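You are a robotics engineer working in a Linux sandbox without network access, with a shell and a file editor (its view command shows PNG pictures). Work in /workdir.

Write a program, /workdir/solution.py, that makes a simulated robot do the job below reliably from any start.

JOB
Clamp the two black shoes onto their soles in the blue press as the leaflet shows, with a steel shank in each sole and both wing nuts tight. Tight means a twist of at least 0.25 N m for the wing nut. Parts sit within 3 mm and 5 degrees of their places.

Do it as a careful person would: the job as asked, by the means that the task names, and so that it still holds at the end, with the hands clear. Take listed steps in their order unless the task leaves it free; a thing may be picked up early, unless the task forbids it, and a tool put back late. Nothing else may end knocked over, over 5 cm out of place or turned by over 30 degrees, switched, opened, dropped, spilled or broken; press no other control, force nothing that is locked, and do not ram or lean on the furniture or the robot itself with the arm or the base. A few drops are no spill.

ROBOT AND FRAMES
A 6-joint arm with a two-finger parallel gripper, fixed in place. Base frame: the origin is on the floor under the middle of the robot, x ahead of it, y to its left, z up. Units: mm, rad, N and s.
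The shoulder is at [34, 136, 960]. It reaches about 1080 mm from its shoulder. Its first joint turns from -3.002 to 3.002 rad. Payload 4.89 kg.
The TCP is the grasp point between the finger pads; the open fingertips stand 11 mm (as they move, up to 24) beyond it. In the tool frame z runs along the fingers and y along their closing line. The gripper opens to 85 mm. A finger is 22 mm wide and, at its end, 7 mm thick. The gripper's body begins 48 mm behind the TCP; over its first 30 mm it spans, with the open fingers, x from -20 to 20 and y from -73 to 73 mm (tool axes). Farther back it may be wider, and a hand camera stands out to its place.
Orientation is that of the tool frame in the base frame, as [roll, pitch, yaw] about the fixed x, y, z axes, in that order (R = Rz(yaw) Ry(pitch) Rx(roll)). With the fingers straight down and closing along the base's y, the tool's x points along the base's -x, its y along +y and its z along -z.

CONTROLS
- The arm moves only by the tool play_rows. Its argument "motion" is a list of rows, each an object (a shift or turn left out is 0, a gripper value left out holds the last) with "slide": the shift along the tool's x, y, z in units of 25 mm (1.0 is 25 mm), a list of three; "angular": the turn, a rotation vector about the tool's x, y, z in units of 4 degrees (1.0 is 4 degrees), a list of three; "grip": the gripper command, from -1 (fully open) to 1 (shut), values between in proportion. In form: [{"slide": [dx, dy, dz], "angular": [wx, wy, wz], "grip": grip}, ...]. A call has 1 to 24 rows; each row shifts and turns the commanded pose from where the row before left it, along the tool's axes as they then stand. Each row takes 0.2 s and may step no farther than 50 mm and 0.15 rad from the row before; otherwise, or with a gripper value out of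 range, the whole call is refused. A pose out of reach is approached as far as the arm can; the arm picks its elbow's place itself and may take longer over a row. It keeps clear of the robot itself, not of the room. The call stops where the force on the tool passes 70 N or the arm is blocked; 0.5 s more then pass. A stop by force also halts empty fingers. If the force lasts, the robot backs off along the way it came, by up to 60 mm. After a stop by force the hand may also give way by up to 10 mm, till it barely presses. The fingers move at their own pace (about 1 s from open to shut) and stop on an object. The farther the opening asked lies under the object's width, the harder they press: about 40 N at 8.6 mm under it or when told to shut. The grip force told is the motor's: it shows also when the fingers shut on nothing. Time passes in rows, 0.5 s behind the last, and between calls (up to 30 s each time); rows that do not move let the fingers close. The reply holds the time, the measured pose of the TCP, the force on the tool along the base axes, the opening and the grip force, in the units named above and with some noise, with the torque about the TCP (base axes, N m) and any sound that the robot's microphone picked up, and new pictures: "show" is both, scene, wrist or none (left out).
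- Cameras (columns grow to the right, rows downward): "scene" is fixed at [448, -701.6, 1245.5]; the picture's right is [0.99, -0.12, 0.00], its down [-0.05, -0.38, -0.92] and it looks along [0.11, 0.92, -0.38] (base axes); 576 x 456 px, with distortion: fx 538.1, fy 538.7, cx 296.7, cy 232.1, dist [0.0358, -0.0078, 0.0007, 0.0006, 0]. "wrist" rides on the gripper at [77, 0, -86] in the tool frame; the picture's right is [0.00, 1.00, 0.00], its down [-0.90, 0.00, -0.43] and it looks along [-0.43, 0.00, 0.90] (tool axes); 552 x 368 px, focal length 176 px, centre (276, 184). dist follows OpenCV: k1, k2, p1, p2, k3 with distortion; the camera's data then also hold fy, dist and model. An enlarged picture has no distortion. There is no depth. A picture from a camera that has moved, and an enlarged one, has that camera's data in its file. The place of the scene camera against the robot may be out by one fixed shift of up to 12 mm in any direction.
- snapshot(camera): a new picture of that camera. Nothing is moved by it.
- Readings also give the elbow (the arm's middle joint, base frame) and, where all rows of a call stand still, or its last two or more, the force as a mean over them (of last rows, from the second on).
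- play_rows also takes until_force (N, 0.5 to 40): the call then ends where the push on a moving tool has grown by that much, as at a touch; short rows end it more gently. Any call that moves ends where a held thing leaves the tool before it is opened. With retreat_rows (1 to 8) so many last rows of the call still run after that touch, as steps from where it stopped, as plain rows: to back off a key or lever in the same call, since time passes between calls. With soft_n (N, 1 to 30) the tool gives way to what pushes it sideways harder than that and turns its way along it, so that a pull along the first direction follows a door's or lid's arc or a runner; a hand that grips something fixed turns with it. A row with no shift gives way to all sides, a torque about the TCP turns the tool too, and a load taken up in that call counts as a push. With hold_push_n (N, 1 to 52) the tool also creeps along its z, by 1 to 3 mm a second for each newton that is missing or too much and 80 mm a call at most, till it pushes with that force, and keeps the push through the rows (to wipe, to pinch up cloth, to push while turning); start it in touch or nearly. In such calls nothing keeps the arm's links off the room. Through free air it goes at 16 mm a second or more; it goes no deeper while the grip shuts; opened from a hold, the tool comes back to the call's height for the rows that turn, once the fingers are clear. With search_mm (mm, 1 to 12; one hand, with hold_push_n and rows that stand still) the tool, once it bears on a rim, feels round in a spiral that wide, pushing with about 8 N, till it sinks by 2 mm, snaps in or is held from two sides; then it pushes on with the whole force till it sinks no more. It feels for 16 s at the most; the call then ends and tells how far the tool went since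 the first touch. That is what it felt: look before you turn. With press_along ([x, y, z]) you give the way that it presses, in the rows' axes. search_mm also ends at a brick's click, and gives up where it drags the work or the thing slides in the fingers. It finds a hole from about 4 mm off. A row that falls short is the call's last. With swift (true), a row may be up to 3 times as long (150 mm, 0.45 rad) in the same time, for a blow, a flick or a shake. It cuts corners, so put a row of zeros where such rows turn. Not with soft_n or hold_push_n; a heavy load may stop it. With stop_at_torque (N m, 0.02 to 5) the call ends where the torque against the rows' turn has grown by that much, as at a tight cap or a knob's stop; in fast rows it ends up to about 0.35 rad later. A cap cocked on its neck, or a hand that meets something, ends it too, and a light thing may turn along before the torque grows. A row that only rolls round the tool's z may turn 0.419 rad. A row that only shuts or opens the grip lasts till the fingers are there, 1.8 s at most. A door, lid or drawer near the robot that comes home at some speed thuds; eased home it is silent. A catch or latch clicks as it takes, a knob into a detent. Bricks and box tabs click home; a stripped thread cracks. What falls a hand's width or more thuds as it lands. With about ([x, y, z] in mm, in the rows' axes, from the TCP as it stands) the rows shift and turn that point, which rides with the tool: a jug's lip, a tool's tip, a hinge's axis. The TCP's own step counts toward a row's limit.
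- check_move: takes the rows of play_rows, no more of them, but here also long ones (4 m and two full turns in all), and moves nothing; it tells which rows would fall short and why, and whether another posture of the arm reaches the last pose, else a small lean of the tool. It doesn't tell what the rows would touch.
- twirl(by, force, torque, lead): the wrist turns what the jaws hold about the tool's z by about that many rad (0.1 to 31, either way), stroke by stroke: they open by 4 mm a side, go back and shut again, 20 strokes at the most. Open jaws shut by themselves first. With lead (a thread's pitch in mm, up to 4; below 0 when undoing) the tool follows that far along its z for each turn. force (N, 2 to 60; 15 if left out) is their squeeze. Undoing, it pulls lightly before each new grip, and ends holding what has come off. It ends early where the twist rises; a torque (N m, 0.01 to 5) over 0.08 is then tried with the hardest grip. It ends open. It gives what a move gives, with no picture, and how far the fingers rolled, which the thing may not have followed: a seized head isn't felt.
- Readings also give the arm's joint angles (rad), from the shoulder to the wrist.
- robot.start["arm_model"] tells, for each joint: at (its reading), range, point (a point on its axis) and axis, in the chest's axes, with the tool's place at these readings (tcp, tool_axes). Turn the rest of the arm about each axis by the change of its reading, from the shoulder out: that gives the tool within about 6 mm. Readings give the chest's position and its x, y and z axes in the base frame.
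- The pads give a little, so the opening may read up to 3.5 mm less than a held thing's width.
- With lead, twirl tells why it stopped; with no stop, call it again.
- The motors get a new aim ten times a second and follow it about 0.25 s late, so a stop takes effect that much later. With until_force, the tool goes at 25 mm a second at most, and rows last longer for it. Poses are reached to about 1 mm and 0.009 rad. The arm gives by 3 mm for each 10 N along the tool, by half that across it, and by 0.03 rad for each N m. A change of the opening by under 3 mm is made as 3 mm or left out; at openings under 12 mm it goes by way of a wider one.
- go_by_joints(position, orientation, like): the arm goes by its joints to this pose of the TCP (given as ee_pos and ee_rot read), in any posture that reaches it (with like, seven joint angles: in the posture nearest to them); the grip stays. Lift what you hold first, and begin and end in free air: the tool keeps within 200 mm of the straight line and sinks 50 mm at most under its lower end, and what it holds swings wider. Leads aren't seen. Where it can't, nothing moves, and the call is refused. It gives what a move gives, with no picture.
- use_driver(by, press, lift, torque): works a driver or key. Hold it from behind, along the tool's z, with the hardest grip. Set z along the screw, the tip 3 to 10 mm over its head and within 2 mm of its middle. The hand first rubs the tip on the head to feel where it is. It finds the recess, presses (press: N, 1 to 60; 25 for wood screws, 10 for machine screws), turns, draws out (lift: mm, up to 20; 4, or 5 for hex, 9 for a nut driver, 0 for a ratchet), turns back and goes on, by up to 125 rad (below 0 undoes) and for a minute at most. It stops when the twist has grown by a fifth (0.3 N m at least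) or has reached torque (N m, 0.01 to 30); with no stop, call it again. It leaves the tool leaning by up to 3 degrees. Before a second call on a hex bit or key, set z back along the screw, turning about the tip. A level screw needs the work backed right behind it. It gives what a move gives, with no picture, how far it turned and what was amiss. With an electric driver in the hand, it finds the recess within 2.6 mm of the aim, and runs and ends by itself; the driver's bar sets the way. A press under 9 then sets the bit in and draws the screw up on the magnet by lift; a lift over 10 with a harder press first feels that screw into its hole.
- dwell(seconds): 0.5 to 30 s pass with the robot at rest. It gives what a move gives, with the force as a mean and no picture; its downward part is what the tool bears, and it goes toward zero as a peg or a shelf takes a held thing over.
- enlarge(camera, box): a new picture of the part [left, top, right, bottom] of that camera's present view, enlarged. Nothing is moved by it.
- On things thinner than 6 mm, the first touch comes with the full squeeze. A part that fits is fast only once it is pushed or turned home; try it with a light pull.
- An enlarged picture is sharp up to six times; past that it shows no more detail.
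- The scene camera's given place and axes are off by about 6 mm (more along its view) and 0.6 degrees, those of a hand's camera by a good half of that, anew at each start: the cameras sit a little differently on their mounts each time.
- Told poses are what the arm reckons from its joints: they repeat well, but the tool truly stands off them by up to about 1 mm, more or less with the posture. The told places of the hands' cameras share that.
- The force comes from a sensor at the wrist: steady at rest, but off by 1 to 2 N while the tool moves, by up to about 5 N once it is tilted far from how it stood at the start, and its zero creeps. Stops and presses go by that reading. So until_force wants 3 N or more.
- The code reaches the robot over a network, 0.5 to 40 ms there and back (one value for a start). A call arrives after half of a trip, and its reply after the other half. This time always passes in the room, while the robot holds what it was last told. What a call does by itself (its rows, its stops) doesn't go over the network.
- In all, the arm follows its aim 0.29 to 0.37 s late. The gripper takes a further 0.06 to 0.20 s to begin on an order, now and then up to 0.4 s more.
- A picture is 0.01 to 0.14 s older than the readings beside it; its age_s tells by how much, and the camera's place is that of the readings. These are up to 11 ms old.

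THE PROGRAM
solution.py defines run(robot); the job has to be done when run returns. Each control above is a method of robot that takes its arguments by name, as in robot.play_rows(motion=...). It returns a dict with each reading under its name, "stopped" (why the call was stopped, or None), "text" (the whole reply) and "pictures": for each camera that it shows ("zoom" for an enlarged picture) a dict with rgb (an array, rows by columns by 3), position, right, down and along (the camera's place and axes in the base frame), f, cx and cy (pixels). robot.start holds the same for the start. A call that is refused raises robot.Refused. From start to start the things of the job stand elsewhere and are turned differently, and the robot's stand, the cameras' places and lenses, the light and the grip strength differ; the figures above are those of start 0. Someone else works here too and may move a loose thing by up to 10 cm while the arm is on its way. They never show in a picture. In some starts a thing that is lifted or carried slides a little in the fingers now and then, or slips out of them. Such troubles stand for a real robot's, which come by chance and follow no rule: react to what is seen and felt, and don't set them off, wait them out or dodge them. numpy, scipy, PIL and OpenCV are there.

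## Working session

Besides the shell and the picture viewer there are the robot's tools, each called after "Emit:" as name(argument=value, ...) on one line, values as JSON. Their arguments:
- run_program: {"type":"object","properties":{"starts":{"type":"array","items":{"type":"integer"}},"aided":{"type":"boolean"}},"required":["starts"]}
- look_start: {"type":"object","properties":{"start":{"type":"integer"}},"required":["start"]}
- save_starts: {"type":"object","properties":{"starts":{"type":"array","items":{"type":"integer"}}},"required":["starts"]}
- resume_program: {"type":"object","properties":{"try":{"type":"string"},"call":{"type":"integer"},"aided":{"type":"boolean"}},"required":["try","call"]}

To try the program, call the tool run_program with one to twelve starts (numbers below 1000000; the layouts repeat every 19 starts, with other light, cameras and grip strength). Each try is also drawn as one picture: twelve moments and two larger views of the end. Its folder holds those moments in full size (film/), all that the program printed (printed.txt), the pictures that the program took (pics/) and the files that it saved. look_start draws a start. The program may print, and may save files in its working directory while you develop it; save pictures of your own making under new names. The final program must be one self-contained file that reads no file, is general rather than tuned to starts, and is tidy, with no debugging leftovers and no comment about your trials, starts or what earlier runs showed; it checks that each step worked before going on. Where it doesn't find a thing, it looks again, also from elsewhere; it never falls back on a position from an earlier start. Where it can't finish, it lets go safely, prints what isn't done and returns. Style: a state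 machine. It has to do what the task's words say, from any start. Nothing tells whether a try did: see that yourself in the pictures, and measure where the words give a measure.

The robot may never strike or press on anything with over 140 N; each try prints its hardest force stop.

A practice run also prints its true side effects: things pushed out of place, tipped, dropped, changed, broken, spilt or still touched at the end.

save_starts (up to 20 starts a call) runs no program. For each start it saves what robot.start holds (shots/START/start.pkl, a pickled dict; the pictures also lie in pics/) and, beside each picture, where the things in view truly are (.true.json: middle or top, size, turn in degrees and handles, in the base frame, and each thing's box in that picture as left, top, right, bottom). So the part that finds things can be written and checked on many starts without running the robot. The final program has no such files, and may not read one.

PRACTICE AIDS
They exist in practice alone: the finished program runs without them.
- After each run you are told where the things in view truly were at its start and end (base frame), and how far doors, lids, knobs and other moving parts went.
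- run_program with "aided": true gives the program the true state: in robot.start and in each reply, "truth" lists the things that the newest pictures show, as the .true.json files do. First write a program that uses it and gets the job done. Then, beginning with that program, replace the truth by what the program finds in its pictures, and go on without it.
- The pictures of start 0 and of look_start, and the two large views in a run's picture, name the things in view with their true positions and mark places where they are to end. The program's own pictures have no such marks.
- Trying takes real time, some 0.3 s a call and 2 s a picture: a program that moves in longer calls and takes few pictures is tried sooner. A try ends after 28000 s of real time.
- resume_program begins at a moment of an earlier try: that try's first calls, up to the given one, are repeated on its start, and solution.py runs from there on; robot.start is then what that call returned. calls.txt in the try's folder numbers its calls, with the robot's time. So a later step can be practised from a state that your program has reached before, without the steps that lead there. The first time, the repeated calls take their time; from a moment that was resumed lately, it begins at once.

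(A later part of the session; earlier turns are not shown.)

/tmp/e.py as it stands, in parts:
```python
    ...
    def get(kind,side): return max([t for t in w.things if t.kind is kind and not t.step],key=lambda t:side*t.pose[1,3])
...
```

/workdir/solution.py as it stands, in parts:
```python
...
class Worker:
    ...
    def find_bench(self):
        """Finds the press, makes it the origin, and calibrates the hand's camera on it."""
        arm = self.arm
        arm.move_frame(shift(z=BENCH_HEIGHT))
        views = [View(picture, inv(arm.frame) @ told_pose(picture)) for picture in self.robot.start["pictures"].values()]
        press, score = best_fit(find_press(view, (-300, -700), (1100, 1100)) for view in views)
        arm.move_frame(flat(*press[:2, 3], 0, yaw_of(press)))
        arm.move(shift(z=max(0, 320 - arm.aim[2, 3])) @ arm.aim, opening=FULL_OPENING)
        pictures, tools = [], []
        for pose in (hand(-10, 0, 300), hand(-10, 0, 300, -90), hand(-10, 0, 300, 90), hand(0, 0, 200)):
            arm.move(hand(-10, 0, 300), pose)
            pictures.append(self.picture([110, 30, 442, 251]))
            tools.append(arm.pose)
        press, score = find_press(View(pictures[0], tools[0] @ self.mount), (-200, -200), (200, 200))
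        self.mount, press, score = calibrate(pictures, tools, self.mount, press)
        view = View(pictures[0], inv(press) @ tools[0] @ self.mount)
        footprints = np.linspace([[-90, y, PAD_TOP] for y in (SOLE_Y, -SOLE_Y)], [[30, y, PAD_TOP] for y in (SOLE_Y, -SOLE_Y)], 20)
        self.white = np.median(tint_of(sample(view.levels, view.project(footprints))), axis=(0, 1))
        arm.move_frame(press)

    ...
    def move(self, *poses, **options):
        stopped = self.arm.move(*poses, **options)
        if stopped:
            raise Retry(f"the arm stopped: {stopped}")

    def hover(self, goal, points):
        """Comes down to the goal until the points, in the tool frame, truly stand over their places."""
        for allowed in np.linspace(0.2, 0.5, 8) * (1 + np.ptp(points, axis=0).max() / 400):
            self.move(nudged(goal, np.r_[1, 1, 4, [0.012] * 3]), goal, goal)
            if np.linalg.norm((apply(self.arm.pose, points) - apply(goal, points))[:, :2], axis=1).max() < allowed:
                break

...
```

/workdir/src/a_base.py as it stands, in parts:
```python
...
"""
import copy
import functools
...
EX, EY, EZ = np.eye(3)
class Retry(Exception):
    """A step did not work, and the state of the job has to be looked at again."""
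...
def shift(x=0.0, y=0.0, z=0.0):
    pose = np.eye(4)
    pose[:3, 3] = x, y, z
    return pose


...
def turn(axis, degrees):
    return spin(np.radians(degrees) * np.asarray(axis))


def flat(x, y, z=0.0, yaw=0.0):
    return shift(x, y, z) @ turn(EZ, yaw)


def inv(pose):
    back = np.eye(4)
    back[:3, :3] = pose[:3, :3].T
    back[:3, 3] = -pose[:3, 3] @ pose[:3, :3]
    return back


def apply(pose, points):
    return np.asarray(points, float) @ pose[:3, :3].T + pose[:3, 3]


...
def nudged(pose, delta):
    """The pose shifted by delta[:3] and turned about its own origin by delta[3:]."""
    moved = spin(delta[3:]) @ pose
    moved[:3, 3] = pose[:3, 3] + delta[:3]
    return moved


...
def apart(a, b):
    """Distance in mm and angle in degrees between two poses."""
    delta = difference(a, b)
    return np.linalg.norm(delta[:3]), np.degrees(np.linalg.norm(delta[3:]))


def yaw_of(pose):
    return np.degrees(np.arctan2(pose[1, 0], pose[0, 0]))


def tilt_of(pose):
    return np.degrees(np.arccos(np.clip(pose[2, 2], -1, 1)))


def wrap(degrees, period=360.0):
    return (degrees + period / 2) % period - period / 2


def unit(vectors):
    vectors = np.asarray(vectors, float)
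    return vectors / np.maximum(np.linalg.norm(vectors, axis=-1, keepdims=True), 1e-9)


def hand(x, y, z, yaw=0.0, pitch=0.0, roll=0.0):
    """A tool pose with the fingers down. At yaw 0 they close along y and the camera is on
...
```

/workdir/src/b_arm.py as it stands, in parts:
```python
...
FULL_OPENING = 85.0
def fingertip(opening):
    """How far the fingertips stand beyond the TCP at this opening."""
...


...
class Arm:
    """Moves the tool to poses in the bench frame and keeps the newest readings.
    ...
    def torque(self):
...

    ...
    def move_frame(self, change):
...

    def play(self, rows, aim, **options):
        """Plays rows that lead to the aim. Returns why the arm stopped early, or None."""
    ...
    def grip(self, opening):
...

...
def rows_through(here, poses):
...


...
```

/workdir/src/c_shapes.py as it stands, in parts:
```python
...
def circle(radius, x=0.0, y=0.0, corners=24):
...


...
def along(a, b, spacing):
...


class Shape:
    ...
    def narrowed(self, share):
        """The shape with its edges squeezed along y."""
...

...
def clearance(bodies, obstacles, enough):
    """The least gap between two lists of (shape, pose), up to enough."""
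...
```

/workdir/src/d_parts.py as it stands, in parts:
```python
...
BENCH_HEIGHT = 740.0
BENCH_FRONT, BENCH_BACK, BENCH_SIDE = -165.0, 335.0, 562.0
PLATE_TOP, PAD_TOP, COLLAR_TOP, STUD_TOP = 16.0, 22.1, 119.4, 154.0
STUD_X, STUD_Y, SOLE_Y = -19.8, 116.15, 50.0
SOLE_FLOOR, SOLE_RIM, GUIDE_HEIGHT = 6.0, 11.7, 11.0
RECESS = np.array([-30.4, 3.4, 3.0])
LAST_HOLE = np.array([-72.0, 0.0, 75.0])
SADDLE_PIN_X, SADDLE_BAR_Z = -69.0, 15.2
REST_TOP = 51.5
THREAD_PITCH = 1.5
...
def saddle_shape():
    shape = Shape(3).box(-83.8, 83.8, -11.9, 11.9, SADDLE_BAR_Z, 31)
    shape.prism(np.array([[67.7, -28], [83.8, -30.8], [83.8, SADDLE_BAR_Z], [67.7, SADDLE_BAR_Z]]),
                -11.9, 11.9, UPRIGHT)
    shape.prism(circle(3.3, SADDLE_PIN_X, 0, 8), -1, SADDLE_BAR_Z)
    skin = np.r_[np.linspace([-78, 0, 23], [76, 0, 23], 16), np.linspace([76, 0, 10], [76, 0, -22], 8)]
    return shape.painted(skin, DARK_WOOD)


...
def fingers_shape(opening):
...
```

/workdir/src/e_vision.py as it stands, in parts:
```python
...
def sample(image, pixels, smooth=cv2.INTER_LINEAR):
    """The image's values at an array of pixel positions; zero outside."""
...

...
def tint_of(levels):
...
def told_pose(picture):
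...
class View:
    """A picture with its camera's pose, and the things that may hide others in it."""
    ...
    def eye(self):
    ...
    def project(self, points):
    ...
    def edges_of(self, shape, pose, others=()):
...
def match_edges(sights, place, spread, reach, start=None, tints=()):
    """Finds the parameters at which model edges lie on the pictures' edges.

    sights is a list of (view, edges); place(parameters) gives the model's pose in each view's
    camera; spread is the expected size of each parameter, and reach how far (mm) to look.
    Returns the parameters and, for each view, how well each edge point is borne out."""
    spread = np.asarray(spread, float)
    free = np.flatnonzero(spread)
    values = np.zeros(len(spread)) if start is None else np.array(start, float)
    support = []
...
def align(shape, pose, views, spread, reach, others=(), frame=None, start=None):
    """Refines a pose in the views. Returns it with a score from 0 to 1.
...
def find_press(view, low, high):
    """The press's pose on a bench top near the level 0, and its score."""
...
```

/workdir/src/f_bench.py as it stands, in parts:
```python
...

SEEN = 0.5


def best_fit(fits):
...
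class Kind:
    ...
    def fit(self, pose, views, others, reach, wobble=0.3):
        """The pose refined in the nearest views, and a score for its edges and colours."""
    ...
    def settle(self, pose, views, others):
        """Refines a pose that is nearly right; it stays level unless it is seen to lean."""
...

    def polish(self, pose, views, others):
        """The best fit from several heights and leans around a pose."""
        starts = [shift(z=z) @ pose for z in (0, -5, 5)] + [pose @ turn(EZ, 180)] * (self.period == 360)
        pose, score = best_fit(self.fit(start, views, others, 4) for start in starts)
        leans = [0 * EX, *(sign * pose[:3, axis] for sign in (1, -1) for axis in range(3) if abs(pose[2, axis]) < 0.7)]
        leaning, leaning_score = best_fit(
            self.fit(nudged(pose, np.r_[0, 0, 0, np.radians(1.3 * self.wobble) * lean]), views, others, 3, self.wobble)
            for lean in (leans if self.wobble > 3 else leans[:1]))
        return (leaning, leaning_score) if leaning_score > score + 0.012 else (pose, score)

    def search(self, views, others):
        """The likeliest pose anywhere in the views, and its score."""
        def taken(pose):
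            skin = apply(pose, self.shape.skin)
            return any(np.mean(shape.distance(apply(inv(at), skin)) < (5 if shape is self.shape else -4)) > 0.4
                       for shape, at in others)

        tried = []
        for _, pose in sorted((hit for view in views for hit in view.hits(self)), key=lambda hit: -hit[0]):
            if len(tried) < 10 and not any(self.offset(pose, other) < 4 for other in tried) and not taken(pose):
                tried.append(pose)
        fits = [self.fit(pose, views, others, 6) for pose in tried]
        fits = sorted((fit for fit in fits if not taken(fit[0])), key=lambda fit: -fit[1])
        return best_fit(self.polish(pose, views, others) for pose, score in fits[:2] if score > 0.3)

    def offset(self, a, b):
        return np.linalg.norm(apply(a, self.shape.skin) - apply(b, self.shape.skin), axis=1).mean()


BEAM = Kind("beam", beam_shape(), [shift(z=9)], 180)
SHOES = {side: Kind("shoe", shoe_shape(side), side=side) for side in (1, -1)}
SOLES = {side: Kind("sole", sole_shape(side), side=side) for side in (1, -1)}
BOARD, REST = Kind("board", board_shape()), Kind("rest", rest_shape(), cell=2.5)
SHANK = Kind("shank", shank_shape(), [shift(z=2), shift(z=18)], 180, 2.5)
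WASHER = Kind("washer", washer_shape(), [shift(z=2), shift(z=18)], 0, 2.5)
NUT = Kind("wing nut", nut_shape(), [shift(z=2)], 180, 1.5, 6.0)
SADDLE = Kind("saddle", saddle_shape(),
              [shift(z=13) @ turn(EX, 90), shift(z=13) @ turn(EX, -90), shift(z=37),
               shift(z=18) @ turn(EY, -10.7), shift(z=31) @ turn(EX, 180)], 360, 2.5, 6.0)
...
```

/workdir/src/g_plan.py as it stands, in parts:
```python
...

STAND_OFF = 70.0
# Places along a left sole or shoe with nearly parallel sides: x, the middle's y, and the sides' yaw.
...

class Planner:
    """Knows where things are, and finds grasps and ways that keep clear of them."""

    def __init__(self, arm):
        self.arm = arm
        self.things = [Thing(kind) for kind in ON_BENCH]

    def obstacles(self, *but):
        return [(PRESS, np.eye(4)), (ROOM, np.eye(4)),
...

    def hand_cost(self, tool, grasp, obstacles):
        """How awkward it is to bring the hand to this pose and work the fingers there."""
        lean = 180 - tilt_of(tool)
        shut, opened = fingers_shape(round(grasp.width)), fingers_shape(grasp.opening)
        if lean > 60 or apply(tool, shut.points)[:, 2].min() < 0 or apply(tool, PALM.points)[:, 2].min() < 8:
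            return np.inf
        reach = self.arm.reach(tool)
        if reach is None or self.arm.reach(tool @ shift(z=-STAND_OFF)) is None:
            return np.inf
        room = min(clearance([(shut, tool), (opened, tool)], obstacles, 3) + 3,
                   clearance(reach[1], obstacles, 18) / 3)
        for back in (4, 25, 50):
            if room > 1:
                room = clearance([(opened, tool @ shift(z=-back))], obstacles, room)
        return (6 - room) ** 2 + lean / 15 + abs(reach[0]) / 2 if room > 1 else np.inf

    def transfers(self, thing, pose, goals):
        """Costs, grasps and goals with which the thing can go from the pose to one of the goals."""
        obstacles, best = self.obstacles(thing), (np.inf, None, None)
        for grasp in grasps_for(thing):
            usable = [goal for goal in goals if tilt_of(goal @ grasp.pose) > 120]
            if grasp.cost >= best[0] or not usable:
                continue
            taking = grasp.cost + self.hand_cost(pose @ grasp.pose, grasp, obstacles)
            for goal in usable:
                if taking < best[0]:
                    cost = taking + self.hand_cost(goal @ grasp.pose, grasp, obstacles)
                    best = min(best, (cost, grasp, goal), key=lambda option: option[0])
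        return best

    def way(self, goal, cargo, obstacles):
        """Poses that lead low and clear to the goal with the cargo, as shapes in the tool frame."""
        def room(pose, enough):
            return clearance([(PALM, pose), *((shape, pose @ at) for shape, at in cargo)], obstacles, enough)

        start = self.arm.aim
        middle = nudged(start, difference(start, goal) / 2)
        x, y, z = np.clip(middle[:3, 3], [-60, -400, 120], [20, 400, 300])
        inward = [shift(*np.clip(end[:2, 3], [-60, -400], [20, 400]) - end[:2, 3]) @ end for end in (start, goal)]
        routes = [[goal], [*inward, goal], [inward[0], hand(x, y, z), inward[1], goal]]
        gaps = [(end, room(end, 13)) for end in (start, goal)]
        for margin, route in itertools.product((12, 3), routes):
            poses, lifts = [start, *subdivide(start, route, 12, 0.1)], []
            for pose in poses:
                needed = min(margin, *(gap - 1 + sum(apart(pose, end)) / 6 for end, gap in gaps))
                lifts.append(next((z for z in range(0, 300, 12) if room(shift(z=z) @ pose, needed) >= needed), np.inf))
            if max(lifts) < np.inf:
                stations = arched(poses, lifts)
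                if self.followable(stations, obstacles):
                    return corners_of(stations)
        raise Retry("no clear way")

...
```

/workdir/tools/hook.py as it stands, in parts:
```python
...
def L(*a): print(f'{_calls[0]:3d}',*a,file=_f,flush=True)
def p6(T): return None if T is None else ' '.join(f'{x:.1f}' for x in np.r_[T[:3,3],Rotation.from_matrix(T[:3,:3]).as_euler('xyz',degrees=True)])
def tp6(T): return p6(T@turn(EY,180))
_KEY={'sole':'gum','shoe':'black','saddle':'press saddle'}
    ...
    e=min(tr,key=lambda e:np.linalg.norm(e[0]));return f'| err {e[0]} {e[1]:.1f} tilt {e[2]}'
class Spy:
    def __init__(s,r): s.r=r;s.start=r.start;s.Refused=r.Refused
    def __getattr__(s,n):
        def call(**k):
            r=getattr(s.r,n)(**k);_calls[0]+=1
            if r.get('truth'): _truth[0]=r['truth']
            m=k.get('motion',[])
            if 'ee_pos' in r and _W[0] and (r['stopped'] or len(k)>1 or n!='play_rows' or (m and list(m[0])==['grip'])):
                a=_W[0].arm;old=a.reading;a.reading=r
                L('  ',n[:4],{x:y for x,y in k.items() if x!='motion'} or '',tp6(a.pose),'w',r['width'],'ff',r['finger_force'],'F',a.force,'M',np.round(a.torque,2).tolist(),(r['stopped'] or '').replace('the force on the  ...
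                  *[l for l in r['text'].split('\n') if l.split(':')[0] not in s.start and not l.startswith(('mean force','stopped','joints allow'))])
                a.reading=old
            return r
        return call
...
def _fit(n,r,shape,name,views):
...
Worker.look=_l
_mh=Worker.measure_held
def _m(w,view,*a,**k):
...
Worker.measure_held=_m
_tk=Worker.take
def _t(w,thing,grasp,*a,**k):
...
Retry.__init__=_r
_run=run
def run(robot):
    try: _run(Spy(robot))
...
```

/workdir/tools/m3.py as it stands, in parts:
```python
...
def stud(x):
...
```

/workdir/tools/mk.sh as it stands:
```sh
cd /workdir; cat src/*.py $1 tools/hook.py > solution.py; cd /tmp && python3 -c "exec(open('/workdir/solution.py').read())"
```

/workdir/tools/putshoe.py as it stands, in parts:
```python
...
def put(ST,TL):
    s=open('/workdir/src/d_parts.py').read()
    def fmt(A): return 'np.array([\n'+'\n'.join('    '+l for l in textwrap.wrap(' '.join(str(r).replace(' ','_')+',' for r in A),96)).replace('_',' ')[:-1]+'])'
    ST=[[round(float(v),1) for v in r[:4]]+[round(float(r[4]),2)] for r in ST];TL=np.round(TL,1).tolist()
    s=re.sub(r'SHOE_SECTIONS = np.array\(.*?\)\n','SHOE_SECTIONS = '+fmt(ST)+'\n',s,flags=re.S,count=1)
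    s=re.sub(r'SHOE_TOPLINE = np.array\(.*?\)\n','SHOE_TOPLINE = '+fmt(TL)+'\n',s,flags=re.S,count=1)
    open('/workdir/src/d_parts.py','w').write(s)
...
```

View /workdir/v/a.png

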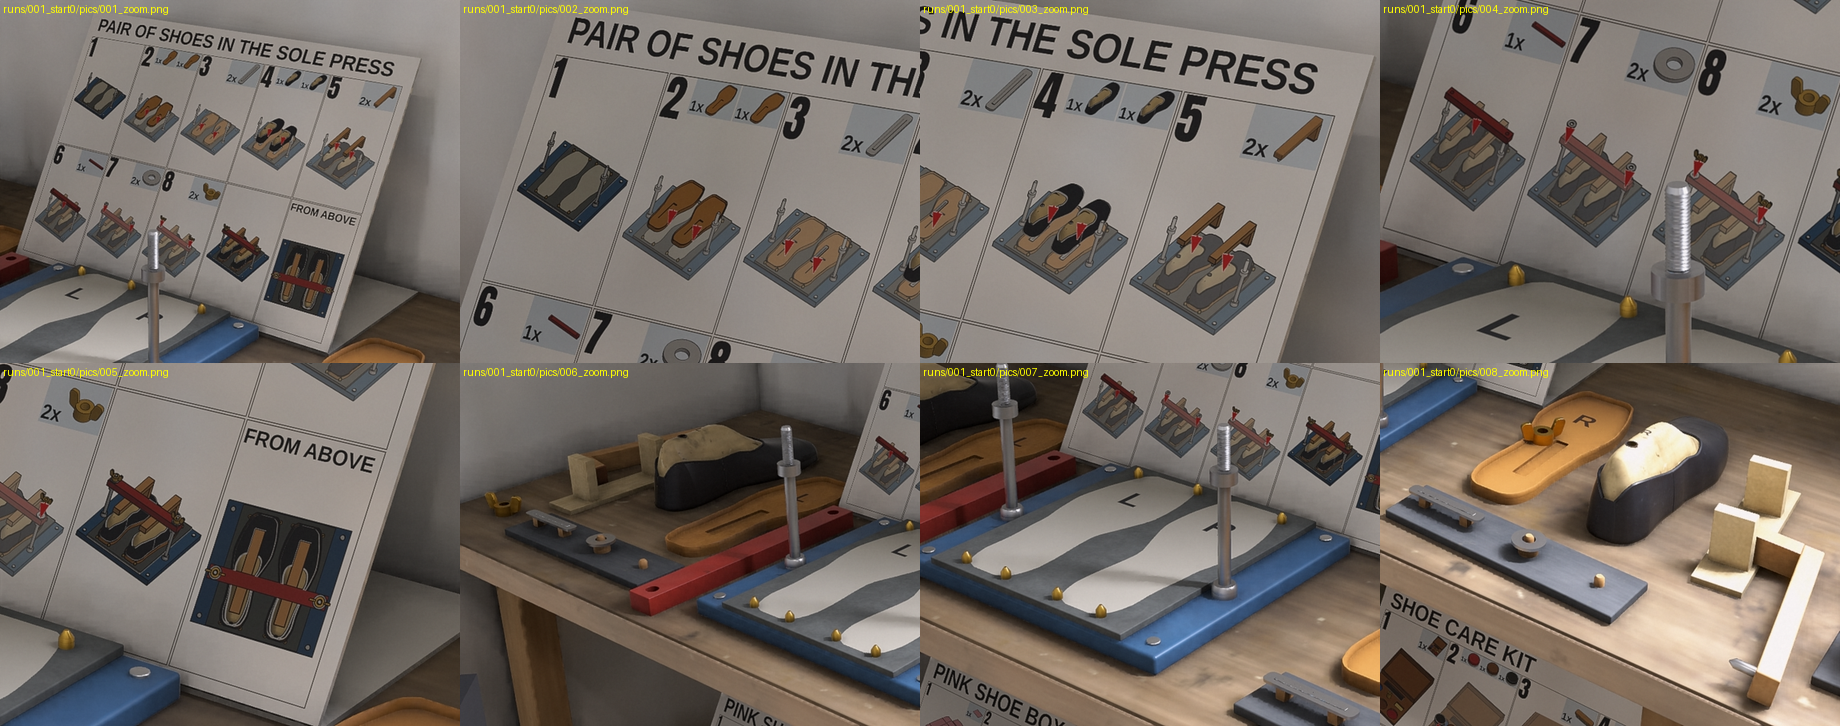

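```bash
cd /workdir && cp -r src /tmp/src_v1 && python3 - <<'EOF'
import re
def sub(f,a,b,n=1):
    s=open(f).read();assert a in s,(f,a);open(f,'w').write(s.replace(a,b,n))
d='src/d_parts.py'
sub(d,"SADDLE_PIN_X, SADDLE_BAR_Z = -69.0, 15.2","SADDLE_PIN_X, SADDLE_BAR_Z = -70.0, 15.2")
sub(d,"circle(3.3, SADDLE_PIN_X, 0, 8)","circle(3.5, SADDLE_PIN_X, 0, 8)")
f='src/f_bench.py'
sub(f,"SEEN = 0.5\n","SEEN, SEEN_AGAIN = 0.5, 0.38\n")
sub(f,'''    def polish(self, pose, views, others):
        """The best fit from several heights and leans around a pose."""
        starts = [shift(z=z) @ pose for z in (0, -5, 5)] + [pose @ turn(EZ, 180)] * (self.period == 360)
''','''    def polish(self, pose, views, others, either_way=False):
        """The best fit from several heights and leans around a pose."""
        starts = [shift(z=z) @ pose for z in (0, -5, 5)] + [pose @ turn(EZ, 180)] * either_way
''')
sub(f,"self.polish(pose, views, others) for pose, score in fits[:2]","self.polish(pose, views, others, self.period == 360) for pose, score in fits[:2]")
sub(f,'''    def offset(self, a, b):''','''    def resting(self, pose):
        """The posture nearest to the pose, on the bench top."""
        posture = max(self.postures, key=lambda posture: pose[2, :3] @ posture[2, :3])
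        return shift(z=-apply(posture, self.shape.points)[:, 2].min()) @ posture

    def twins(self, pose):
        """The poses in which the thing looks the same as in this one."""
        return [pose @ turn(EZ, yaw) for yaw in range(0, 360, self.period or 30)]

    def offset(self, a, b):''')
g='src/g_plan.py'
s=open(g).read()
a=s.index('STAND_OFF = 70.0');b=s.index('class Planner')
s=s[:a]+'''STAND_OFF, TRAVEL_HEIGHT = 70.0, 80.0
# Grasps that cost this much hold less well, and serve only where no other does.
MAKESHIFT = 40.0
# Places along a left sole or shoe with nearly parallel sides: x, the middle's y, and the sides' yaw.
WAIST = ((-15, 3.7, 0.5), (-22, 3.4, 2.0), (-34, 2.8, 4.5), (-48, 1.4, 5.0), (-64, 0.1, 1.5), (-78, 0, 0))


class Grasp:
    """A tool pose in a thing's frame, at which the fingers end at the given tip."""

    def __init__(self, cost, width, spare, tip, yaw=0.0, pitch=0.0, posture=np.eye(4)):
        self.cost, self.width, self.opening = cost + abs(pitch) / 8, width, round(width + 2 * spare)
        corner = shift(z=11 * abs(np.sin(np.radians(pitch))))
        self.pose = inv(posture) @ corner @ hand(*tip, yaw, pitch) @ shift(z=-fingertip(width))


@functools.cache
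def grasps_for(kind):
    """The ways to take a thing of that kind, the best first."""
    side, ends, grasps = kind.side, (0, 180), []
    if kind.name == "sole":
        for (x, y, skew), yaw, pitch in itertools.product(WAIST, ends, (0, 12, 24, -18)):
            grasps.append(Grasp(-x / 5, 58.5, 6, (x, side * y, 2.0), yaw + side * skew, pitch))
    elif kind.name == "shoe":
        for (x, y, skew), yaw, pitch in itertools.product(WAIST[:4], ends, (0, 12, 24, -12, -22, -28)):
            grasps.append(Grasp(-x / 2, 50, 8, (x, side * y, 13), yaw + side * skew, pitch))
    elif kind is SHANK:
        for x, yaw, z in itertools.product((-25, -29, -10), ends, (-1.5, 0.3)):
            grasps.append(Grasp(abs(x + 25) / 10 + MAKESHIFT * (z > 0), 12.6, 6, (x, 0, z), posture=turn(EZ, yaw)))
    elif kind is BEAM:
        for x, yaw, pitch in itertools.product((-5, -18, -30), ends, (0, 15)):
            grasps.append(Grasp(-x / 10, 28, 6, (x, 0, -6), 0, pitch, turn(EZ, yaw)))
    elif kind is WASHER:
        for yaw, z in itertools.product(range(0, 360, 30), (-3.5, 0.3)):
            grasps.append(Grasp(MAKESHIFT * (z > 0), 27, 6, (0, 0, z), yaw))
    elif kind is NUT:
        for yaw, pitch, z in itertools.product(ends, (0, 15, -15, 30, -30), (1.5, 6.5)):
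            grasps.append(Grasp(z + MAKESHIFT * (pitch != 0 or z > 2), 20.6, 5, (0, 0, z), yaw, pitch))
            grasps.append(Grasp(z + MAKESHIFT + 15, 45, 5, (0, 0, z + 6), yaw + 90, pitch))
    elif kind is SADDLE:
        for x, yaw, pitch in itertools.product((20, 35, 0, -20, -45, 50), ends, (0, 15, -15, 30, -30, 40, -40)):
            grasps.append(Grasp(abs(x - 20) / 8, 23.8, 6, (x, 0, SADDLE_BAR_Z - 2), yaw, pitch))
            for posture in (turn(EX, 90), turn(EX, -90)):
                tip = apply(posture, [x, 0, 23.1]) - 8 * EZ
                grasps.append(Grasp(abs(x - 15) / 8, 15.8, 6, tip, yaw, pitch, posture))
    return sorted(grasps, key=lambda grasp: grasp.cost)


class Thing:
    """A loose thing, with its pose or, once it is lost, the spot at which it last was."""

    def __init__(self, kind):
        self.kind, self.shape, self.name = kind, kind.shape, kind.name
        self.pose = self.last_spot = None

    def lose(self, pose):
        self.pose, self.last_spot = None, pose[:2, 3]


class Target:
    """Poses that are equally good to put a thing in.

    From the height entry on, the thing has to go straight down, and at the height drop it is let go.
    The marks are its points that have to be right; a tight fit may have to be felt for."""

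    def __init__(self, poses, entry=3.0, drop=0.0, marks=None, tight=False, opening=None):
        self.poses, self.entry, self.drop = poses, entry, drop
        self.marks, self.tight, self.opening = marks, tight, opening


class Errand:
    """A thing, the grasp to take it with, and the pose of the target that it goes to."""

    def __init__(self, thing, grasp, target, goal):
        self.thing, self.grasp, self.target, self.goal = thing, grasp, target, goal


'''+s[b:]
a=s.index('    def transfers');b=s.index('    def way')
s=s[:a]+'''    def errand(self, thing, target, grasp_limit=np.inf, without=None):
        """The least awkward errand that brings the thing to the target, or None."""
        obstacles, least, best = self.obstacles(thing, without), np.inf, None
        for grasp in grasps_for(thing.kind):
            goals = [goal for goal in target.poses if tilt_of(goal @ grasp.pose) > 120]
            if grasp.cost >= min(least, grasp_limit) or not goals:
                continue
            taking = grasp.cost + self.hand_cost(thing.pose @ grasp.pose, grasp, obstacles)
            for goal in goals:
                if taking < least:
                    tool = shift(z=target.drop) @ goal @ grasp.pose
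                    cost = taking + self.hand_cost(tool, grasp, obstacles, target.opening)
                    if cost < least:
                        least, best = cost, Errand(thing, grasp, target, goal)
        return best

    def free_spot(self, thing):
        """A target on the bench top, near the thing and with room all round."""
        obstacles, resting, spots = self.obstacles(), thing.kind.resting(thing.pose), []
        for x, y, yaw in itertools.product(range(-120, 121, 20), range(-500, 501, 20), range(0, 360, 90)):
            pose = flat(x, y, 0, yaw) @ resting
            if apply(pose, thing.shape.points)[:, 0].min() > BENCH_FRONT + 30:
                room = clearance([(thing.shape, pose)], obstacles, 35)
                spots.append((room - apart(pose, thing.pose)[0] / 40, room, pose))
        spots.sort(key=lambda spot: -spot[0])
        return Target([pose for _, room, pose in spots[:12] if room > 6])

    def neighbours(self, thing, gap):
        """The loose things within the gap of this one, the nearest first."""
        gaps = [(clearance([(thing.shape, thing.pose)], [(other.shape, other.pose)], gap), other)
                for other in self.things if other is not thing and other.pose is not None and grasps_for(other.kind)]
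        return [other for distance, other in sorted(gaps, key=lambda pair: pair[0]) if distance < gap]

    def loads_on(self, thing):
        """The loose things that lifting this one would take along."""
        return [other for other in self.neighbours(thing, 10)
                if any(clearance([(thing.shape, shift(z=z) @ thing.pose)], [(other.shape, other.pose)], 1) < -1.5
                       for z in range(6, 40, 4))]

'''+s[b:]
s=s.replace('''    def hand_cost(self, tool, grasp, obstacles):''','''    def hand_cost(self, tool, grasp, obstacles, opening=None):''').replace("fingers_shape(grasp.opening)\n","fingers_shape(opening or grasp.opening)\n")
s=s.replace('''                lifts.append(next((z for z in range(0, 300, 12) if room(shift(z=z) @ pose, needed) >= needed), np.inf))
''','''                lowest = min(apply(pose @ at, shape.points)[:, 2].min() for shape, at in cargo)
                heights = np.arange(max(0, TRAVEL_HEIGHT - lowest), 300, 8)
                lifts.append(next((z for z in heights if room(shift(z=z) @ pose, needed) >= needed), np.inf))
''').replace("room(end, 13)","room(end, 19)").replace("itertools.product((12, 3), routes)","itertools.product((18, 8, 3), routes)")
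open(g,'w').write(s)
EOF
cat > src/h_worker.py <<'EOF'


# ---------------------------------------------------------------- handling

TIGHT_TORQUE = 0.5


class Worker:
    """Looks at things, takes them, sets them down and turns the wing nuts."""

    def __init__(self, robot):
        self.robot, self.arm = robot, Arm(robot)
        self.planner = Planner(self.arm)
        self.things = self.planner.things
        self.lens = robot.start["pictures"]["wrist"]
        self.mount = inv(self.arm.pose) @ told_pose(self.lens)
        self.white = (0.0, 0.0)
        self.held = self.in_hand = self.grasp = self.taken_from = None

    # ---- looking

    def picture(self, box):
        self.arm.rest()
        return self.robot.enlarge(camera="wrist", box=[int(edge) for edge in box])["pictures"]["zoom"]

    def look(self, box):
        picture = self.picture(box)
        fingers = fingers_shape(round(max(0, self.arm.opening - 3 * bool(self.held))))
        return View(picture, self.arm.pose @ self.mount, self.white, [(fingers, self.arm.pose)])

    def look_at(self, shape, pose, margin=15.0):
        """A view that frames the shape at that pose."""
        size = np.array(self.lens["rgb"].shape[1::-1])
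        points = apply(inv(self.arm.pose @ self.mount) @ pose, shape.points)
        scale = self.lens["f"] / np.maximum(points[:, 2:], 20)
        low = np.clip(((points[:, :2] - margin) * scale).min(axis=0) + size / 2, 0, size)
        high = np.clip(((points[:, :2] + margin) * scale).max(axis=0) + size / 2, 0, size)
        extent = size * max(0.25, *((high - low) / size))
        corner = np.clip((low + high - extent) / 2, 0, size - extent)
        return self.look([*corner, *(corner + extent)])

    def find_bench(self):
        """Finds the press, makes it the origin, and calibrates the hand's camera on it."""
        arm = self.arm
        arm.move_frame(shift(z=BENCH_HEIGHT))
        views = [View(picture, inv(arm.frame) @ told_pose(picture)) for picture in self.robot.start["pictures"].values()]
        press, score = best_fit(find_press(view, (-300, -700), (1100, 1100)) for view in views)
        arm.move_frame(flat(*press[:2, 3], 0, yaw_of(press)))
        arm.move(shift(z=max(0, 320 - arm.aim[2, 3])) @ arm.aim, opening=FULL_OPENING)
        pictures, tools = [], []
        for pose in (hand(-10, 0, 300), hand(-10, 0, 300, -90), hand(-10, 0, 300, 90), hand(0, 0, 200)):
            arm.move(hand(-10, 0, 300), pose)
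            pictures.append(self.picture([110, 30, 442, 251]))
            tools.append(arm.pose)
        press, score = find_press(View(pictures[0], tools[0] @ self.mount), (-200, -200), (200, 200))
        self.mount, press, score = calibrate(pictures, tools, self.mount, press)
        view = View(pictures[0], inv(press) @ tools[0] @ self.mount)
        footprints = np.linspace([[-90, y, PAD_TOP] for y in (SOLE_Y, -SOLE_Y)], [[30, y, PAD_TOP] for y in (SOLE_Y, -SOLE_Y)], 20)
        self.white = np.median(tint_of(sample(view.levels, view.project(footprints))), axis=(0, 1))
        arm.move_frame(press)

    def search(self, things, stations):
        """Looks for the things from these tool poses."""
        views = []
        for station in stations:
            self.travel(station, FULL_OPENING)
            views.append(self.look([96, 0, 456, 240]))
        for thing in things:
            pose, score = thing.kind.search(views, self.planner.obstacles(thing))
            thing.pose = pose if score > SEEN else None

    def measure(self, thing, views, rough=False):
        others, pose = self.planner.obstacles(thing), thing.pose
        if rough:
            pose, _ = thing.kind.polish(pose, views, others)
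        pose, score = thing.kind.settle(pose, views, others)
        if score < SEEN_AGAIN:
            thing.lose(thing.pose)
            raise Retry(f"the {thing.name} is not where it should be")
        thing.pose = pose

    def has_slid(self):
        """Measures how the held thing sits in the fingers, and tells whether that has changed."""
        self.check_hold()
        thing = self.held
        view = self.look_at(thing.shape, self.arm.pose @ self.in_hand)
        self.check_hold()
        tool, others = self.arm.pose, self.planner.obstacles(thing)
        shape = thing.shape.narrowed(self.arm.opening / 61) if thing.name == "sole" else thing.shape
        before, pads = tool @ self.in_hand, tool @ shift(z=fingertip(self.arm.opening) - 6)
        same, same_score = align(shape, before, [view], np.r_[0, 0.7, 0, np.radians([0, 0, 1])], 1.5, others, pads)
        starts = [np.r_[0, 0, 0, 0, np.radians(pitch), 0] for pitch in (0, 6, -6)]
        slid, slid_score = best_fit(
            align(shape, before, [view], np.r_[3, 0.7, 3, np.radians([0.3, 6, 1])], 5, others, pads, start)
            for start in starts)
        marks = view.edges_of(shape, same, others)[0][:, 0]
        rays = [apply(pose, marks) - view.eye for pose in (same, slid)]
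        seen_shift = np.linalg.norm(np.cross(unit(rays[0]), rays[1]), axis=1).max(initial=0)
        changed = seen_shift > 0.7 and slid_score > same_score + 0.04
        self.in_hand = inv(tool) @ (slid if changed else same)
        self.debug = (same_score, slid_score, seen_shift, inv(pads) @ slid @ inv(same) @ pads)
        return changed

    def check_hold(self):
        if self.held and not -14 < self.arm.opening - self.grasp.width < 6 or self.held and self.arm.opening < 6:
            thing, self.held = self.held, None
            thing.lose(self.arm.pose @ self.in_hand)
            raise Retry(f"the {thing.name} is not in the fingers")

    # ---- moving

    def travel(self, goal, opening=None):
        cargo = [(fingers_shape(round(width)), np.eye(4)) for width in (self.arm.opening, opening or self.arm.opening)]
        if self.held:
            cargo.append((self.held.shape, self.in_hand))
        stations = self.planner.way(goal, cargo, self.planner.obstacles(self.held))
        self.move(*stations, opening=opening, step=25 if self.held else 45)

    def move(self, *poses, **options):
        stopped = self.arm.move(*poses, **options)
        if stopped:
            raise Retry(f"the arm stopped: {stopped}")

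    def hover(self, goal, points):
        """Comes down to the goal until the points, in the tool frame, truly stand over their places."""
        for allowed in np.linspace(0.2, 0.5, 8) * (1 + np.ptp(points, axis=0).max() / 400):
            self.move(nudged(goal, np.r_[1, 1, 4, [0.012] * 3]), goal, goal)
            if np.linalg.norm((apply(self.arm.pose, points) - apply(goal, points))[:, :2], axis=1).max() < allowed:
                break

    def take(self, thing, grasp):
        arm, planned = self.arm, thing.pose
        self.travel(planned @ grasp.pose @ shift(z=-STAND_OFF), FULL_OPENING)
        views = [self.look_at(thing.shape, planned)]
        self.measure(thing, views, rough=True)
        if thing.kind.offset(planned, thing.pose) > 5:
            raise Retry(f"the {thing.name} lies a little elsewhere")
        arm.grip(grasp.opening)
        self.move(thing.pose @ grasp.pose @ shift(z=-25), step=5, until_force=10)
        views.append(self.look_at(thing.shape, thing.pose))
        self.measure(thing, views)
        self.move(thing.pose @ grasp.pose @ shift(z=-22), thing.pose @ grasp.pose, step=5, until_force=8)
        views.append(self.look_at(thing.shape, thing.pose))
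        self.measure(thing, views)
        arm.grip(0)
        self.held, self.grasp, self.taken_from = thing, grasp, thing.pose
        self.in_hand = inv(arm.pose) @ thing.pose
        self.in_hand = shift(y=-(self.in_hand @ grasp.pose @ shift(z=fingertip(grasp.width)))[1, 3]) @ self.in_hand
        self.check_hold()
        self.move(shift(z=30) @ arm.aim, step=8)
        self.has_slid()

    def set_down(self, target, goal):
        """Carries the held thing to the goal and lowers it home."""
        arm = self.arm
        marks = self.held.shape.bounds if target.marks is None else target.marks

        def tool_at(height):
            return shift(z=height) @ goal @ inv(self.in_hand)

        def height():
            return np.mean(apply(arm.pose @ self.in_hand, marks) - apply(goal, marks), axis=0)[2] - target.drop

        self.travel(tool_at(target.entry + 30))
        self.has_slid()
        for _ in range(5):
            self.move(tool_at(target.entry + 25), tool_at(target.entry + 7), step=5, until_force=10)
            self.hover(tool_at(target.entry + 3), apply(self.in_hand, marks))
            if self.has_slid():
                continue
            arm.move(shift(z=(target.drop or -3) - target.entry - 3) @ arm.aim, step=2, until_force=7)
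            if height() > 2.5 and target.tight:
                arm.play([{}] * 4, arm.aim, hold_push_n=8, search_mm=4, press_along=list(-arm.aim[2, :3]))
            self.check_hold()
            if height() < 2.5:
                return
            self.move(shift(z=target.entry + 5 - height()) @ arm.aim, step=5)
        raise Retry(f"the {self.held.name} does not go home")

    def let_go(self, opening=None):
        arm, thing = self.arm, self.held
        thing.pose = arm.pose @ self.in_hand
        opening = opening or self.grasp.opening
        for width in np.arange(opening, arm.opening + 3, -11)[::-1]:
            arm.grip(width)
        self.held = None
        self.move(arm.aim @ shift(z=-25), step=8)
        self.move(arm.aim @ shift(z=25 - STAND_OFF), step=20)

    # ---- wing nuts

    def twist(self, seat, degrees, step, sink=0.0, **options):
        """Turns the hand clockwise about the stud. Returns why it stopped early, or None."""
        arm = self.arm
        shares = np.linspace(0, 1, int(np.ceil(abs(degrees) / step)) + 1)[1:]
        poses = [seat @ flat(0, 0, -sink * share, -degrees * share) @ inv(seat) @ arm.aim for share in shares]
        return arm.play(rows_through(arm.aim, poses), poses[-1], **options)

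    def start_thread(self, seat):
        """Turns the held nut under a light push until it holds against a pull."""
        arm = self.arm
        for _ in range(3):
            self.twist(seat, wrap(yaw_of(arm.aim @ turn(EY, 180))) - 90, 8)
            self.twist(seat, 180, 8, hold_push_n=5, stop_at_torque=0.3)
            down = arm.aim
            holds = arm.move(shift(z=4) @ down, step=1, until_force=5)
            arm.move(down, step=1, until_force=3)
            self.check_hold()
            if holds:
                return
        raise Retry("the wing nut does not take the thread")

    def grip_nut(self, nut, seat):
        """Takes a nut on its stud by the hub, with the wrist wound back as far as the wings allow."""
        arm, height = self.arm, max(nut.pose[2, 3], seat[2, 3]) + 1.5 + fingertip(20.6)
        tool = hand(*seat[:2, 3], height, 60 + wrap(yaw_of(nut.pose) - 60, 180))
        if apart(arm.aim, tool)[0] > 10:
            self.travel(shift(z=40) @ tool, 58)
            self.move(tool, step=5, until_force=8)
        else:
            arm.grip(58)
            middle = (wrap(yaw_of(arm.aim @ turn(EY, 180))) + wrap(yaw_of(tool @ turn(EY, 180)))) / 2
            self.move(hand(*tool[:3, 3], middle), tool)
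        arm.rest()
        zero = arm.torque[2]
        arm.grip(0)
        if not 16 < arm.opening < 28:
            raise Retry("the fingers missed the wing nut")
        return zero

    def run_down(self, nut, seat):
        """Turns the nut down its stud until it bears."""
        for _ in range(24):
            self.grip_nut(nut, seat)
            in_hand = inv(self.arm.aim) @ flat(*seat[:2, 3], nut.pose[2, 3], yaw_of(self.arm.aim))
            stopped = self.twist(seat, 180, 8, THREAD_PITCH / 2, stop_at_torque=0.2)
            nut.pose = self.arm.aim @ in_hand
            if stopped:
                break
        self.leave_nut(nut)

    def tighten(self, nut, seat):
        """Turns the nut on in small steps. Returns the steady twist that it bore."""
        arm, borne = self.arm, 0.0
        zero = self.grip_nut(nut, seat)
        for _ in range(50):
            self.twist(seat, 3, 3)
            arm.rest()
            borne = arm.torque[2] - zero
            if borne > TIGHT_TORQUE:
                break
        self.leave_nut(nut)
        return borne

    def leave_nut(self, nut):
        """Lets go of a nut on its stud and sees how it stands."""
        self.arm.grip(58)
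        self.move(shift(z=40) @ self.arm.aim, step=15)
        views, others = [self.look_at(nut.shape, nut.pose)], self.planner.obstacles(nut)
        nut.pose, _ = best_fit(NUT.fit(nut.pose @ turn(EZ, yaw), views, others, 3) for yaw in range(0, 180, 12))
        self.measure(nut, views, rough=True)
EOF
cat > src/i_job.py <<'EOF'


# ---------------------------------------------------------------- the job

SIDES = {1: "left ", -1: "right ", 0: ""}
# The leaflet's steps, each a kind of thing and the side of the press that it goes to.
STEPS = [(SOLES[1], 1), (SOLES[-1], -1), (SHANK, 1), (SHANK, -1), (SHOES[1], 1), (SHOES[-1], -1),
         (SADDLE, 1), (SADDLE, -1), (BEAM, 0), (WASHER, 1), (WASHER, -1), (NUT, 1), (NUT, -1)]
MOST_TROUBLES = 25

State = enum.Enum("State", "CALIBRATE SEARCH CHOOSE FETCH PLACE CHECK SCREW TIGHTEN RECOVER FINISH DONE")


class Job:
    """The state machine. Each state is a method that returns the next state."""

    def __init__(self, robot):
        self.robot, self.worker = robot, Worker(robot)
        self.arm, self.planner, self.things = self.worker.arm, self.worker.planner, self.worker.things
        self.placed, self.tight = {}, set()
        self.errand = self.step = None
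        self.troubles = self.searches = 0

    def run(self):
        state = State.CALIBRATE
        while state is not State.DONE:
            try:
                state = getattr(self, state.name.lower())()
            except (Retry, self.robot.Refused) as trouble:
                print(f"{state.name}: {str(trouble)[:70]}")
                self.troubles += 1
                state = State.RECOVER if self.troubles < MOST_TROUBLES else State.FINISH

    # ---- states

    def calibrate(self):
        self.worker.find_bench()
        return State.SEARCH

    def search(self):
        """Looks for the missing things: first where they last were, then all over the bench."""
        missing = [thing for thing in self.things if thing.pose is None]
        spots = [thing.last_spot for thing in missing if thing.last_spot is not None]
        if spots:
            x, y = np.clip(spots[0], [-60, -400], [80, 400])
            stations = [hand(x, y + aside, 260) for aside in (-70, 70)]
        else:
            stations = [hand(45, y, 275) for y in range(-450, 451, 150)]
            self.searches += 1
        for thing in missing:
            thing.last_spot = None
        self.worker.search(missing, stations)
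        if spots and any(thing.pose is None for thing in missing):
            return State.SEARCH
        return State.CHOOSE

    def choose(self):
        """Plans the leaflet's next step, or an errand that makes it possible."""
        step = next((step for step in STEPS if step not in self.placed), None)
        if step is None:
            return State.TIGHTEN
        target = self.target_of(*step)
        spare = [thing for thing in self.loose() if thing.kind is step[0]]
        if not spare:
            return State.SEARCH if self.searches < 3 else State.FINISH
        thing = min(spare, key=lambda thing: apart(thing.pose, target.poses[0])[0])
        self.errand = self.plan(thing, target)
        self.step = step if self.errand.target is target else None
        return State.FETCH

    def fetch(self):
        self.worker.take(self.errand.thing, self.errand.grasp)
        return State.PLACE

    def place(self):
        errand = self.errand
        self.worker.set_down(errand.target, errand.goal)
        if self.step and errand.thing.kind is NUT:
            return State.SCREW
        self.worker.let_go(errand.target.opening)
        return State.CHECK

    def check(self):
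        """Looks whether the thing that was let go sits in its place."""
        thing, goal = self.errand.thing, self.errand.goal
        if self.errand.target.opening:
            goal = flat(*apply(goal, [0, 0, 23])[:2], REST_TOP - SADDLE_BAR_Z, yaw_of(goal))
            rest = min(self.rests(), key=lambda rest: apart(rest.pose, goal)[0])
            goal[:2, 3] = rest.pose[:2, 3]
        thing.pose = goal
        self.worker.measure(thing, [self.worker.look_at(thing.shape, goal)], rough=True)
        if self.step:
            distance = apart(thing.pose, goal)[0]
            angle = tilt_of(thing.pose) if thing.kind is WASHER else apart(thing.pose, goal)[1]
            if distance > 2.2 or angle > (1.5 if thing.kind is SHANK else 3.5):
                raise Retry(f"the {thing.name} sits {distance:.1f} mm and {angle:.1f} degrees off")
            self.placed[self.step] = thing
        return State.CHOOSE

    def screw(self):
        nut, seat = self.errand.thing, self.seat(self.step[1])
        self.worker.start_thread(seat)
        nut.pose, self.worker.held = self.arm.pose @ self.worker.in_hand, None
        self.placed[self.step] = nut
        self.worker.run_down(nut, seat)
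        return State.CHOOSE

    def tighten(self):
        for side in (-1, 1, -1):
            borne = self.worker.tighten(self.placed[NUT, side], self.seat(side))
            print(f"the {SIDES[side]}wing nut bears {borne:.2f} N m")
            if borne < TIGHT_TORQUE:
                raise Retry("a wing nut is not tight")
            self.tight.add(side)
        return State.FINISH

    def recover(self):
        """Puts back what the hand holds, and draws the hand clear."""
        worker = self.worker
        self.arm.rest()
        worker.check_hold()
        if worker.held:
            worker.set_down(Target([worker.taken_from], entry=8), worker.taken_from)
            worker.let_go()
        else:
            self.arm.move(self.arm.aim @ shift(z=-30), step=8)
        return State.SEARCH if any(thing.last_spot is not None for thing in self.things) else State.CHOOSE

    def finish(self):
        self.arm.move(shift(z=max(0, 300 - self.arm.aim[2, 3])) @ self.arm.aim)
        undone = [f"the {SIDES[side]}{kind.name} is not in place" for kind, side in STEPS if (kind, side) not in self.placed]
        undone += [f"the {SIDES[side]}wing nut is not tight" for side in (1, -1) if side not in self.tight]
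        print("Not done: " + "; ".join(undone[:1]) if undone else "Done.")
        return State.DONE

    # ---- what goes where

    def loose(self):
        return [thing for thing in self.things if thing.pose is not None and thing not in self.placed.values()]

    def rests(self):
        return [thing for thing in self.loose() if thing.kind is REST]

    def seat(self, side):
        return shift(STUD_X, side * STUD_Y, COLLAR_TOP + 20.5)

    def target_of(self, kind, side):
        if kind.name == "sole":
            return Target([shift(0, side * SOLE_Y, PAD_TOP)], GUIDE_HEIGHT)
        if kind is SHANK or kind.name == "shoe":
            sole = self.placed[SOLES[side], side].pose
            sole = flat(*sole[:2, 3], PAD_TOP, yaw_of(sole))
            if kind is SHANK:
                return Target(kind.twins(sole @ shift(*RECESS * [1, side, 1])), 6, drop=5)
            return Target([sole @ shift(z=SOLE_FLOOR)], 7)
        if kind is SADDLE:
            hole = apply(self.placed[SHOES[side], side].pose, LAST_HOLE)
            return Target([shift(*hole - [SADDLE_PIN_X, 0, SADDLE_BAR_Z])], 18,
                          marks=[[SADDLE_PIN_X, 0, 0]], tight=True)
        if kind is BEAM:
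            return Target(kind.twins(flat(STUD_X, 0, COLLAR_TOP + 9.5, 90)), STUD_TOP - COLLAR_TOP, tight=True)
        if kind is WASHER:
            return Target(kind.twins(self.seat(side) @ shift(z=-2)), 17, drop=5, marks=[[0, 0, 0]], tight=True)
        return Target(kind.twins(flat(STUD_X, side * STUD_Y, STUD_TOP - 5, 90)), 5, marks=[[0, 0, 0]], tight=True)

    def rolled_onto_rest(self, saddle):
        """A target from which a saddle, held on its side, rights itself on a free rest."""
        poses = []
        for rest, yaw, side in itertools.product(self.rests(), (0, 180), (1, -1)):
            edge = shift(0, side * 11.9, SADDLE_BAR_Z)
            pose = rest.pose @ flat(0, 0, REST_TOP - SADDLE_BAR_Z, yaw) @ edge @ turn(EX, -45 * side) @ inv(edge)
            upright = rest.pose @ flat(0, 0, REST_TOP - SADDLE_BAR_Z, yaw)
            if clearance([(saddle.shape, pose), (saddle.shape, upright)], self.planner.obstacles(saddle, rest), 4) >= 4:
                poses.append(pose)
        return Target(poses, opening=70)

    def plan(self, thing, target):
        """The errand that brings the thing to the target, or one that clears the way for it."""
        planner, loose = self.planner, self.loose()

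        def options():
            loads = [other for other in planner.loads_on(thing) if other in loose]
            for load in loads:
                yield planner.errand(load, planner.free_spot(load))
            yield planner.errand(thing, target, MAKESHIFT if thing.kind is NUT else np.inf)
            if thing.kind is SADDLE and tilt_of(thing.pose) > 45:
                yield planner.errand(thing, self.rolled_onto_rest(thing))
            spot = planner.free_spot(thing)
            yield planner.errand(thing, spot)
            for other in planner.neighbours(thing, 60):
                if other in loose and planner.errand(thing, spot, without=other):
                    yield planner.errand(other, planner.free_spot(other))

        errand = next(filter(None, options()), None)
        if errand is None:
            thing.lose(thing.pose)
            raise Retry(f"the {thing.name} cannot be taken as it lies")
        return errand


def run(robot):
    Job(robot).run()
EOF
sed -i 's/^import copy$/import copy\nimport enum/' src/a_base.py
python3 - <<'EOF'
s=open('/workdir/tools/hook.py').read()
a=s.index('_mh=Worker.measure_held');b=s.index('_tk=Worker.take')
s=s[:a]+'''_mh=Worker.has_slid
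def _m(w,*a,**k):
    th=w.held;_depth[0]+=1
    try: r=_mh(w,*a,**k)
    finally: _depth[0]-=1
    class v: id=len(_V)-1
    d=w.debug
    _fit(('SLID ' if r else 'held ')+f'{d[1]:.2f} {d[2]:.1f} ['+p6(d[3])+']',(w.arm.pose@w.in_hand,d[0]),th.shape,th.kind.name,[v]);return r
Worker.has_slid=_m
'''+s[b:]
s=s.replace("            if r.get('truth'): _truth[0]=r['truth']\n","""            if r.get('truth'):
                _truth[0]=r['truth'];_changes(r['truth'])
""")
s=s.replace("class Spy:","""_seen={}
def _changes(truth):
    w=_W[0];F=inv(w.arm.frame)
    for t in truth:
        if 'centre' not in t: continue
        old=_seen.setdefault(t['name'],[]);c=np.array(t['centre'],float)
        if any(np.linalg.norm(c-o)<3 for o in old): continue
        old.append(c)
        if _calls[0]>36 and not (w.held and _KEY.get(w.held.name,w.held.name) in t['name']): L('  NEWPOS',t['name'],apply(F,c),round(wrap(t.get('yaw',0)+yaw_of(F))),t.get('tilt'))
class Spy:""")
s=s.replace("_run=run\n","""for _s in State:
    if hasattr(Job,_s.name.lower()):
        def _g(j,f=getattr(Job,_s.name.lower()),n=_s.name):
            L('==',n,f'cpu {time.process_time()-_t0:.0f}',(p6(j.errand.goal)+' tool '+tp6(j.errand.goal@j.errand.grasp.pose)) if n=='PLACE' else '');return f(j)
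        setattr(Job,_s.name.lower(),_g)
_run=run
""")
open('/workdir/tools/hook.py','w').write(s)
EOF
bash tools/mk.sh
```

```text
(no output)
```

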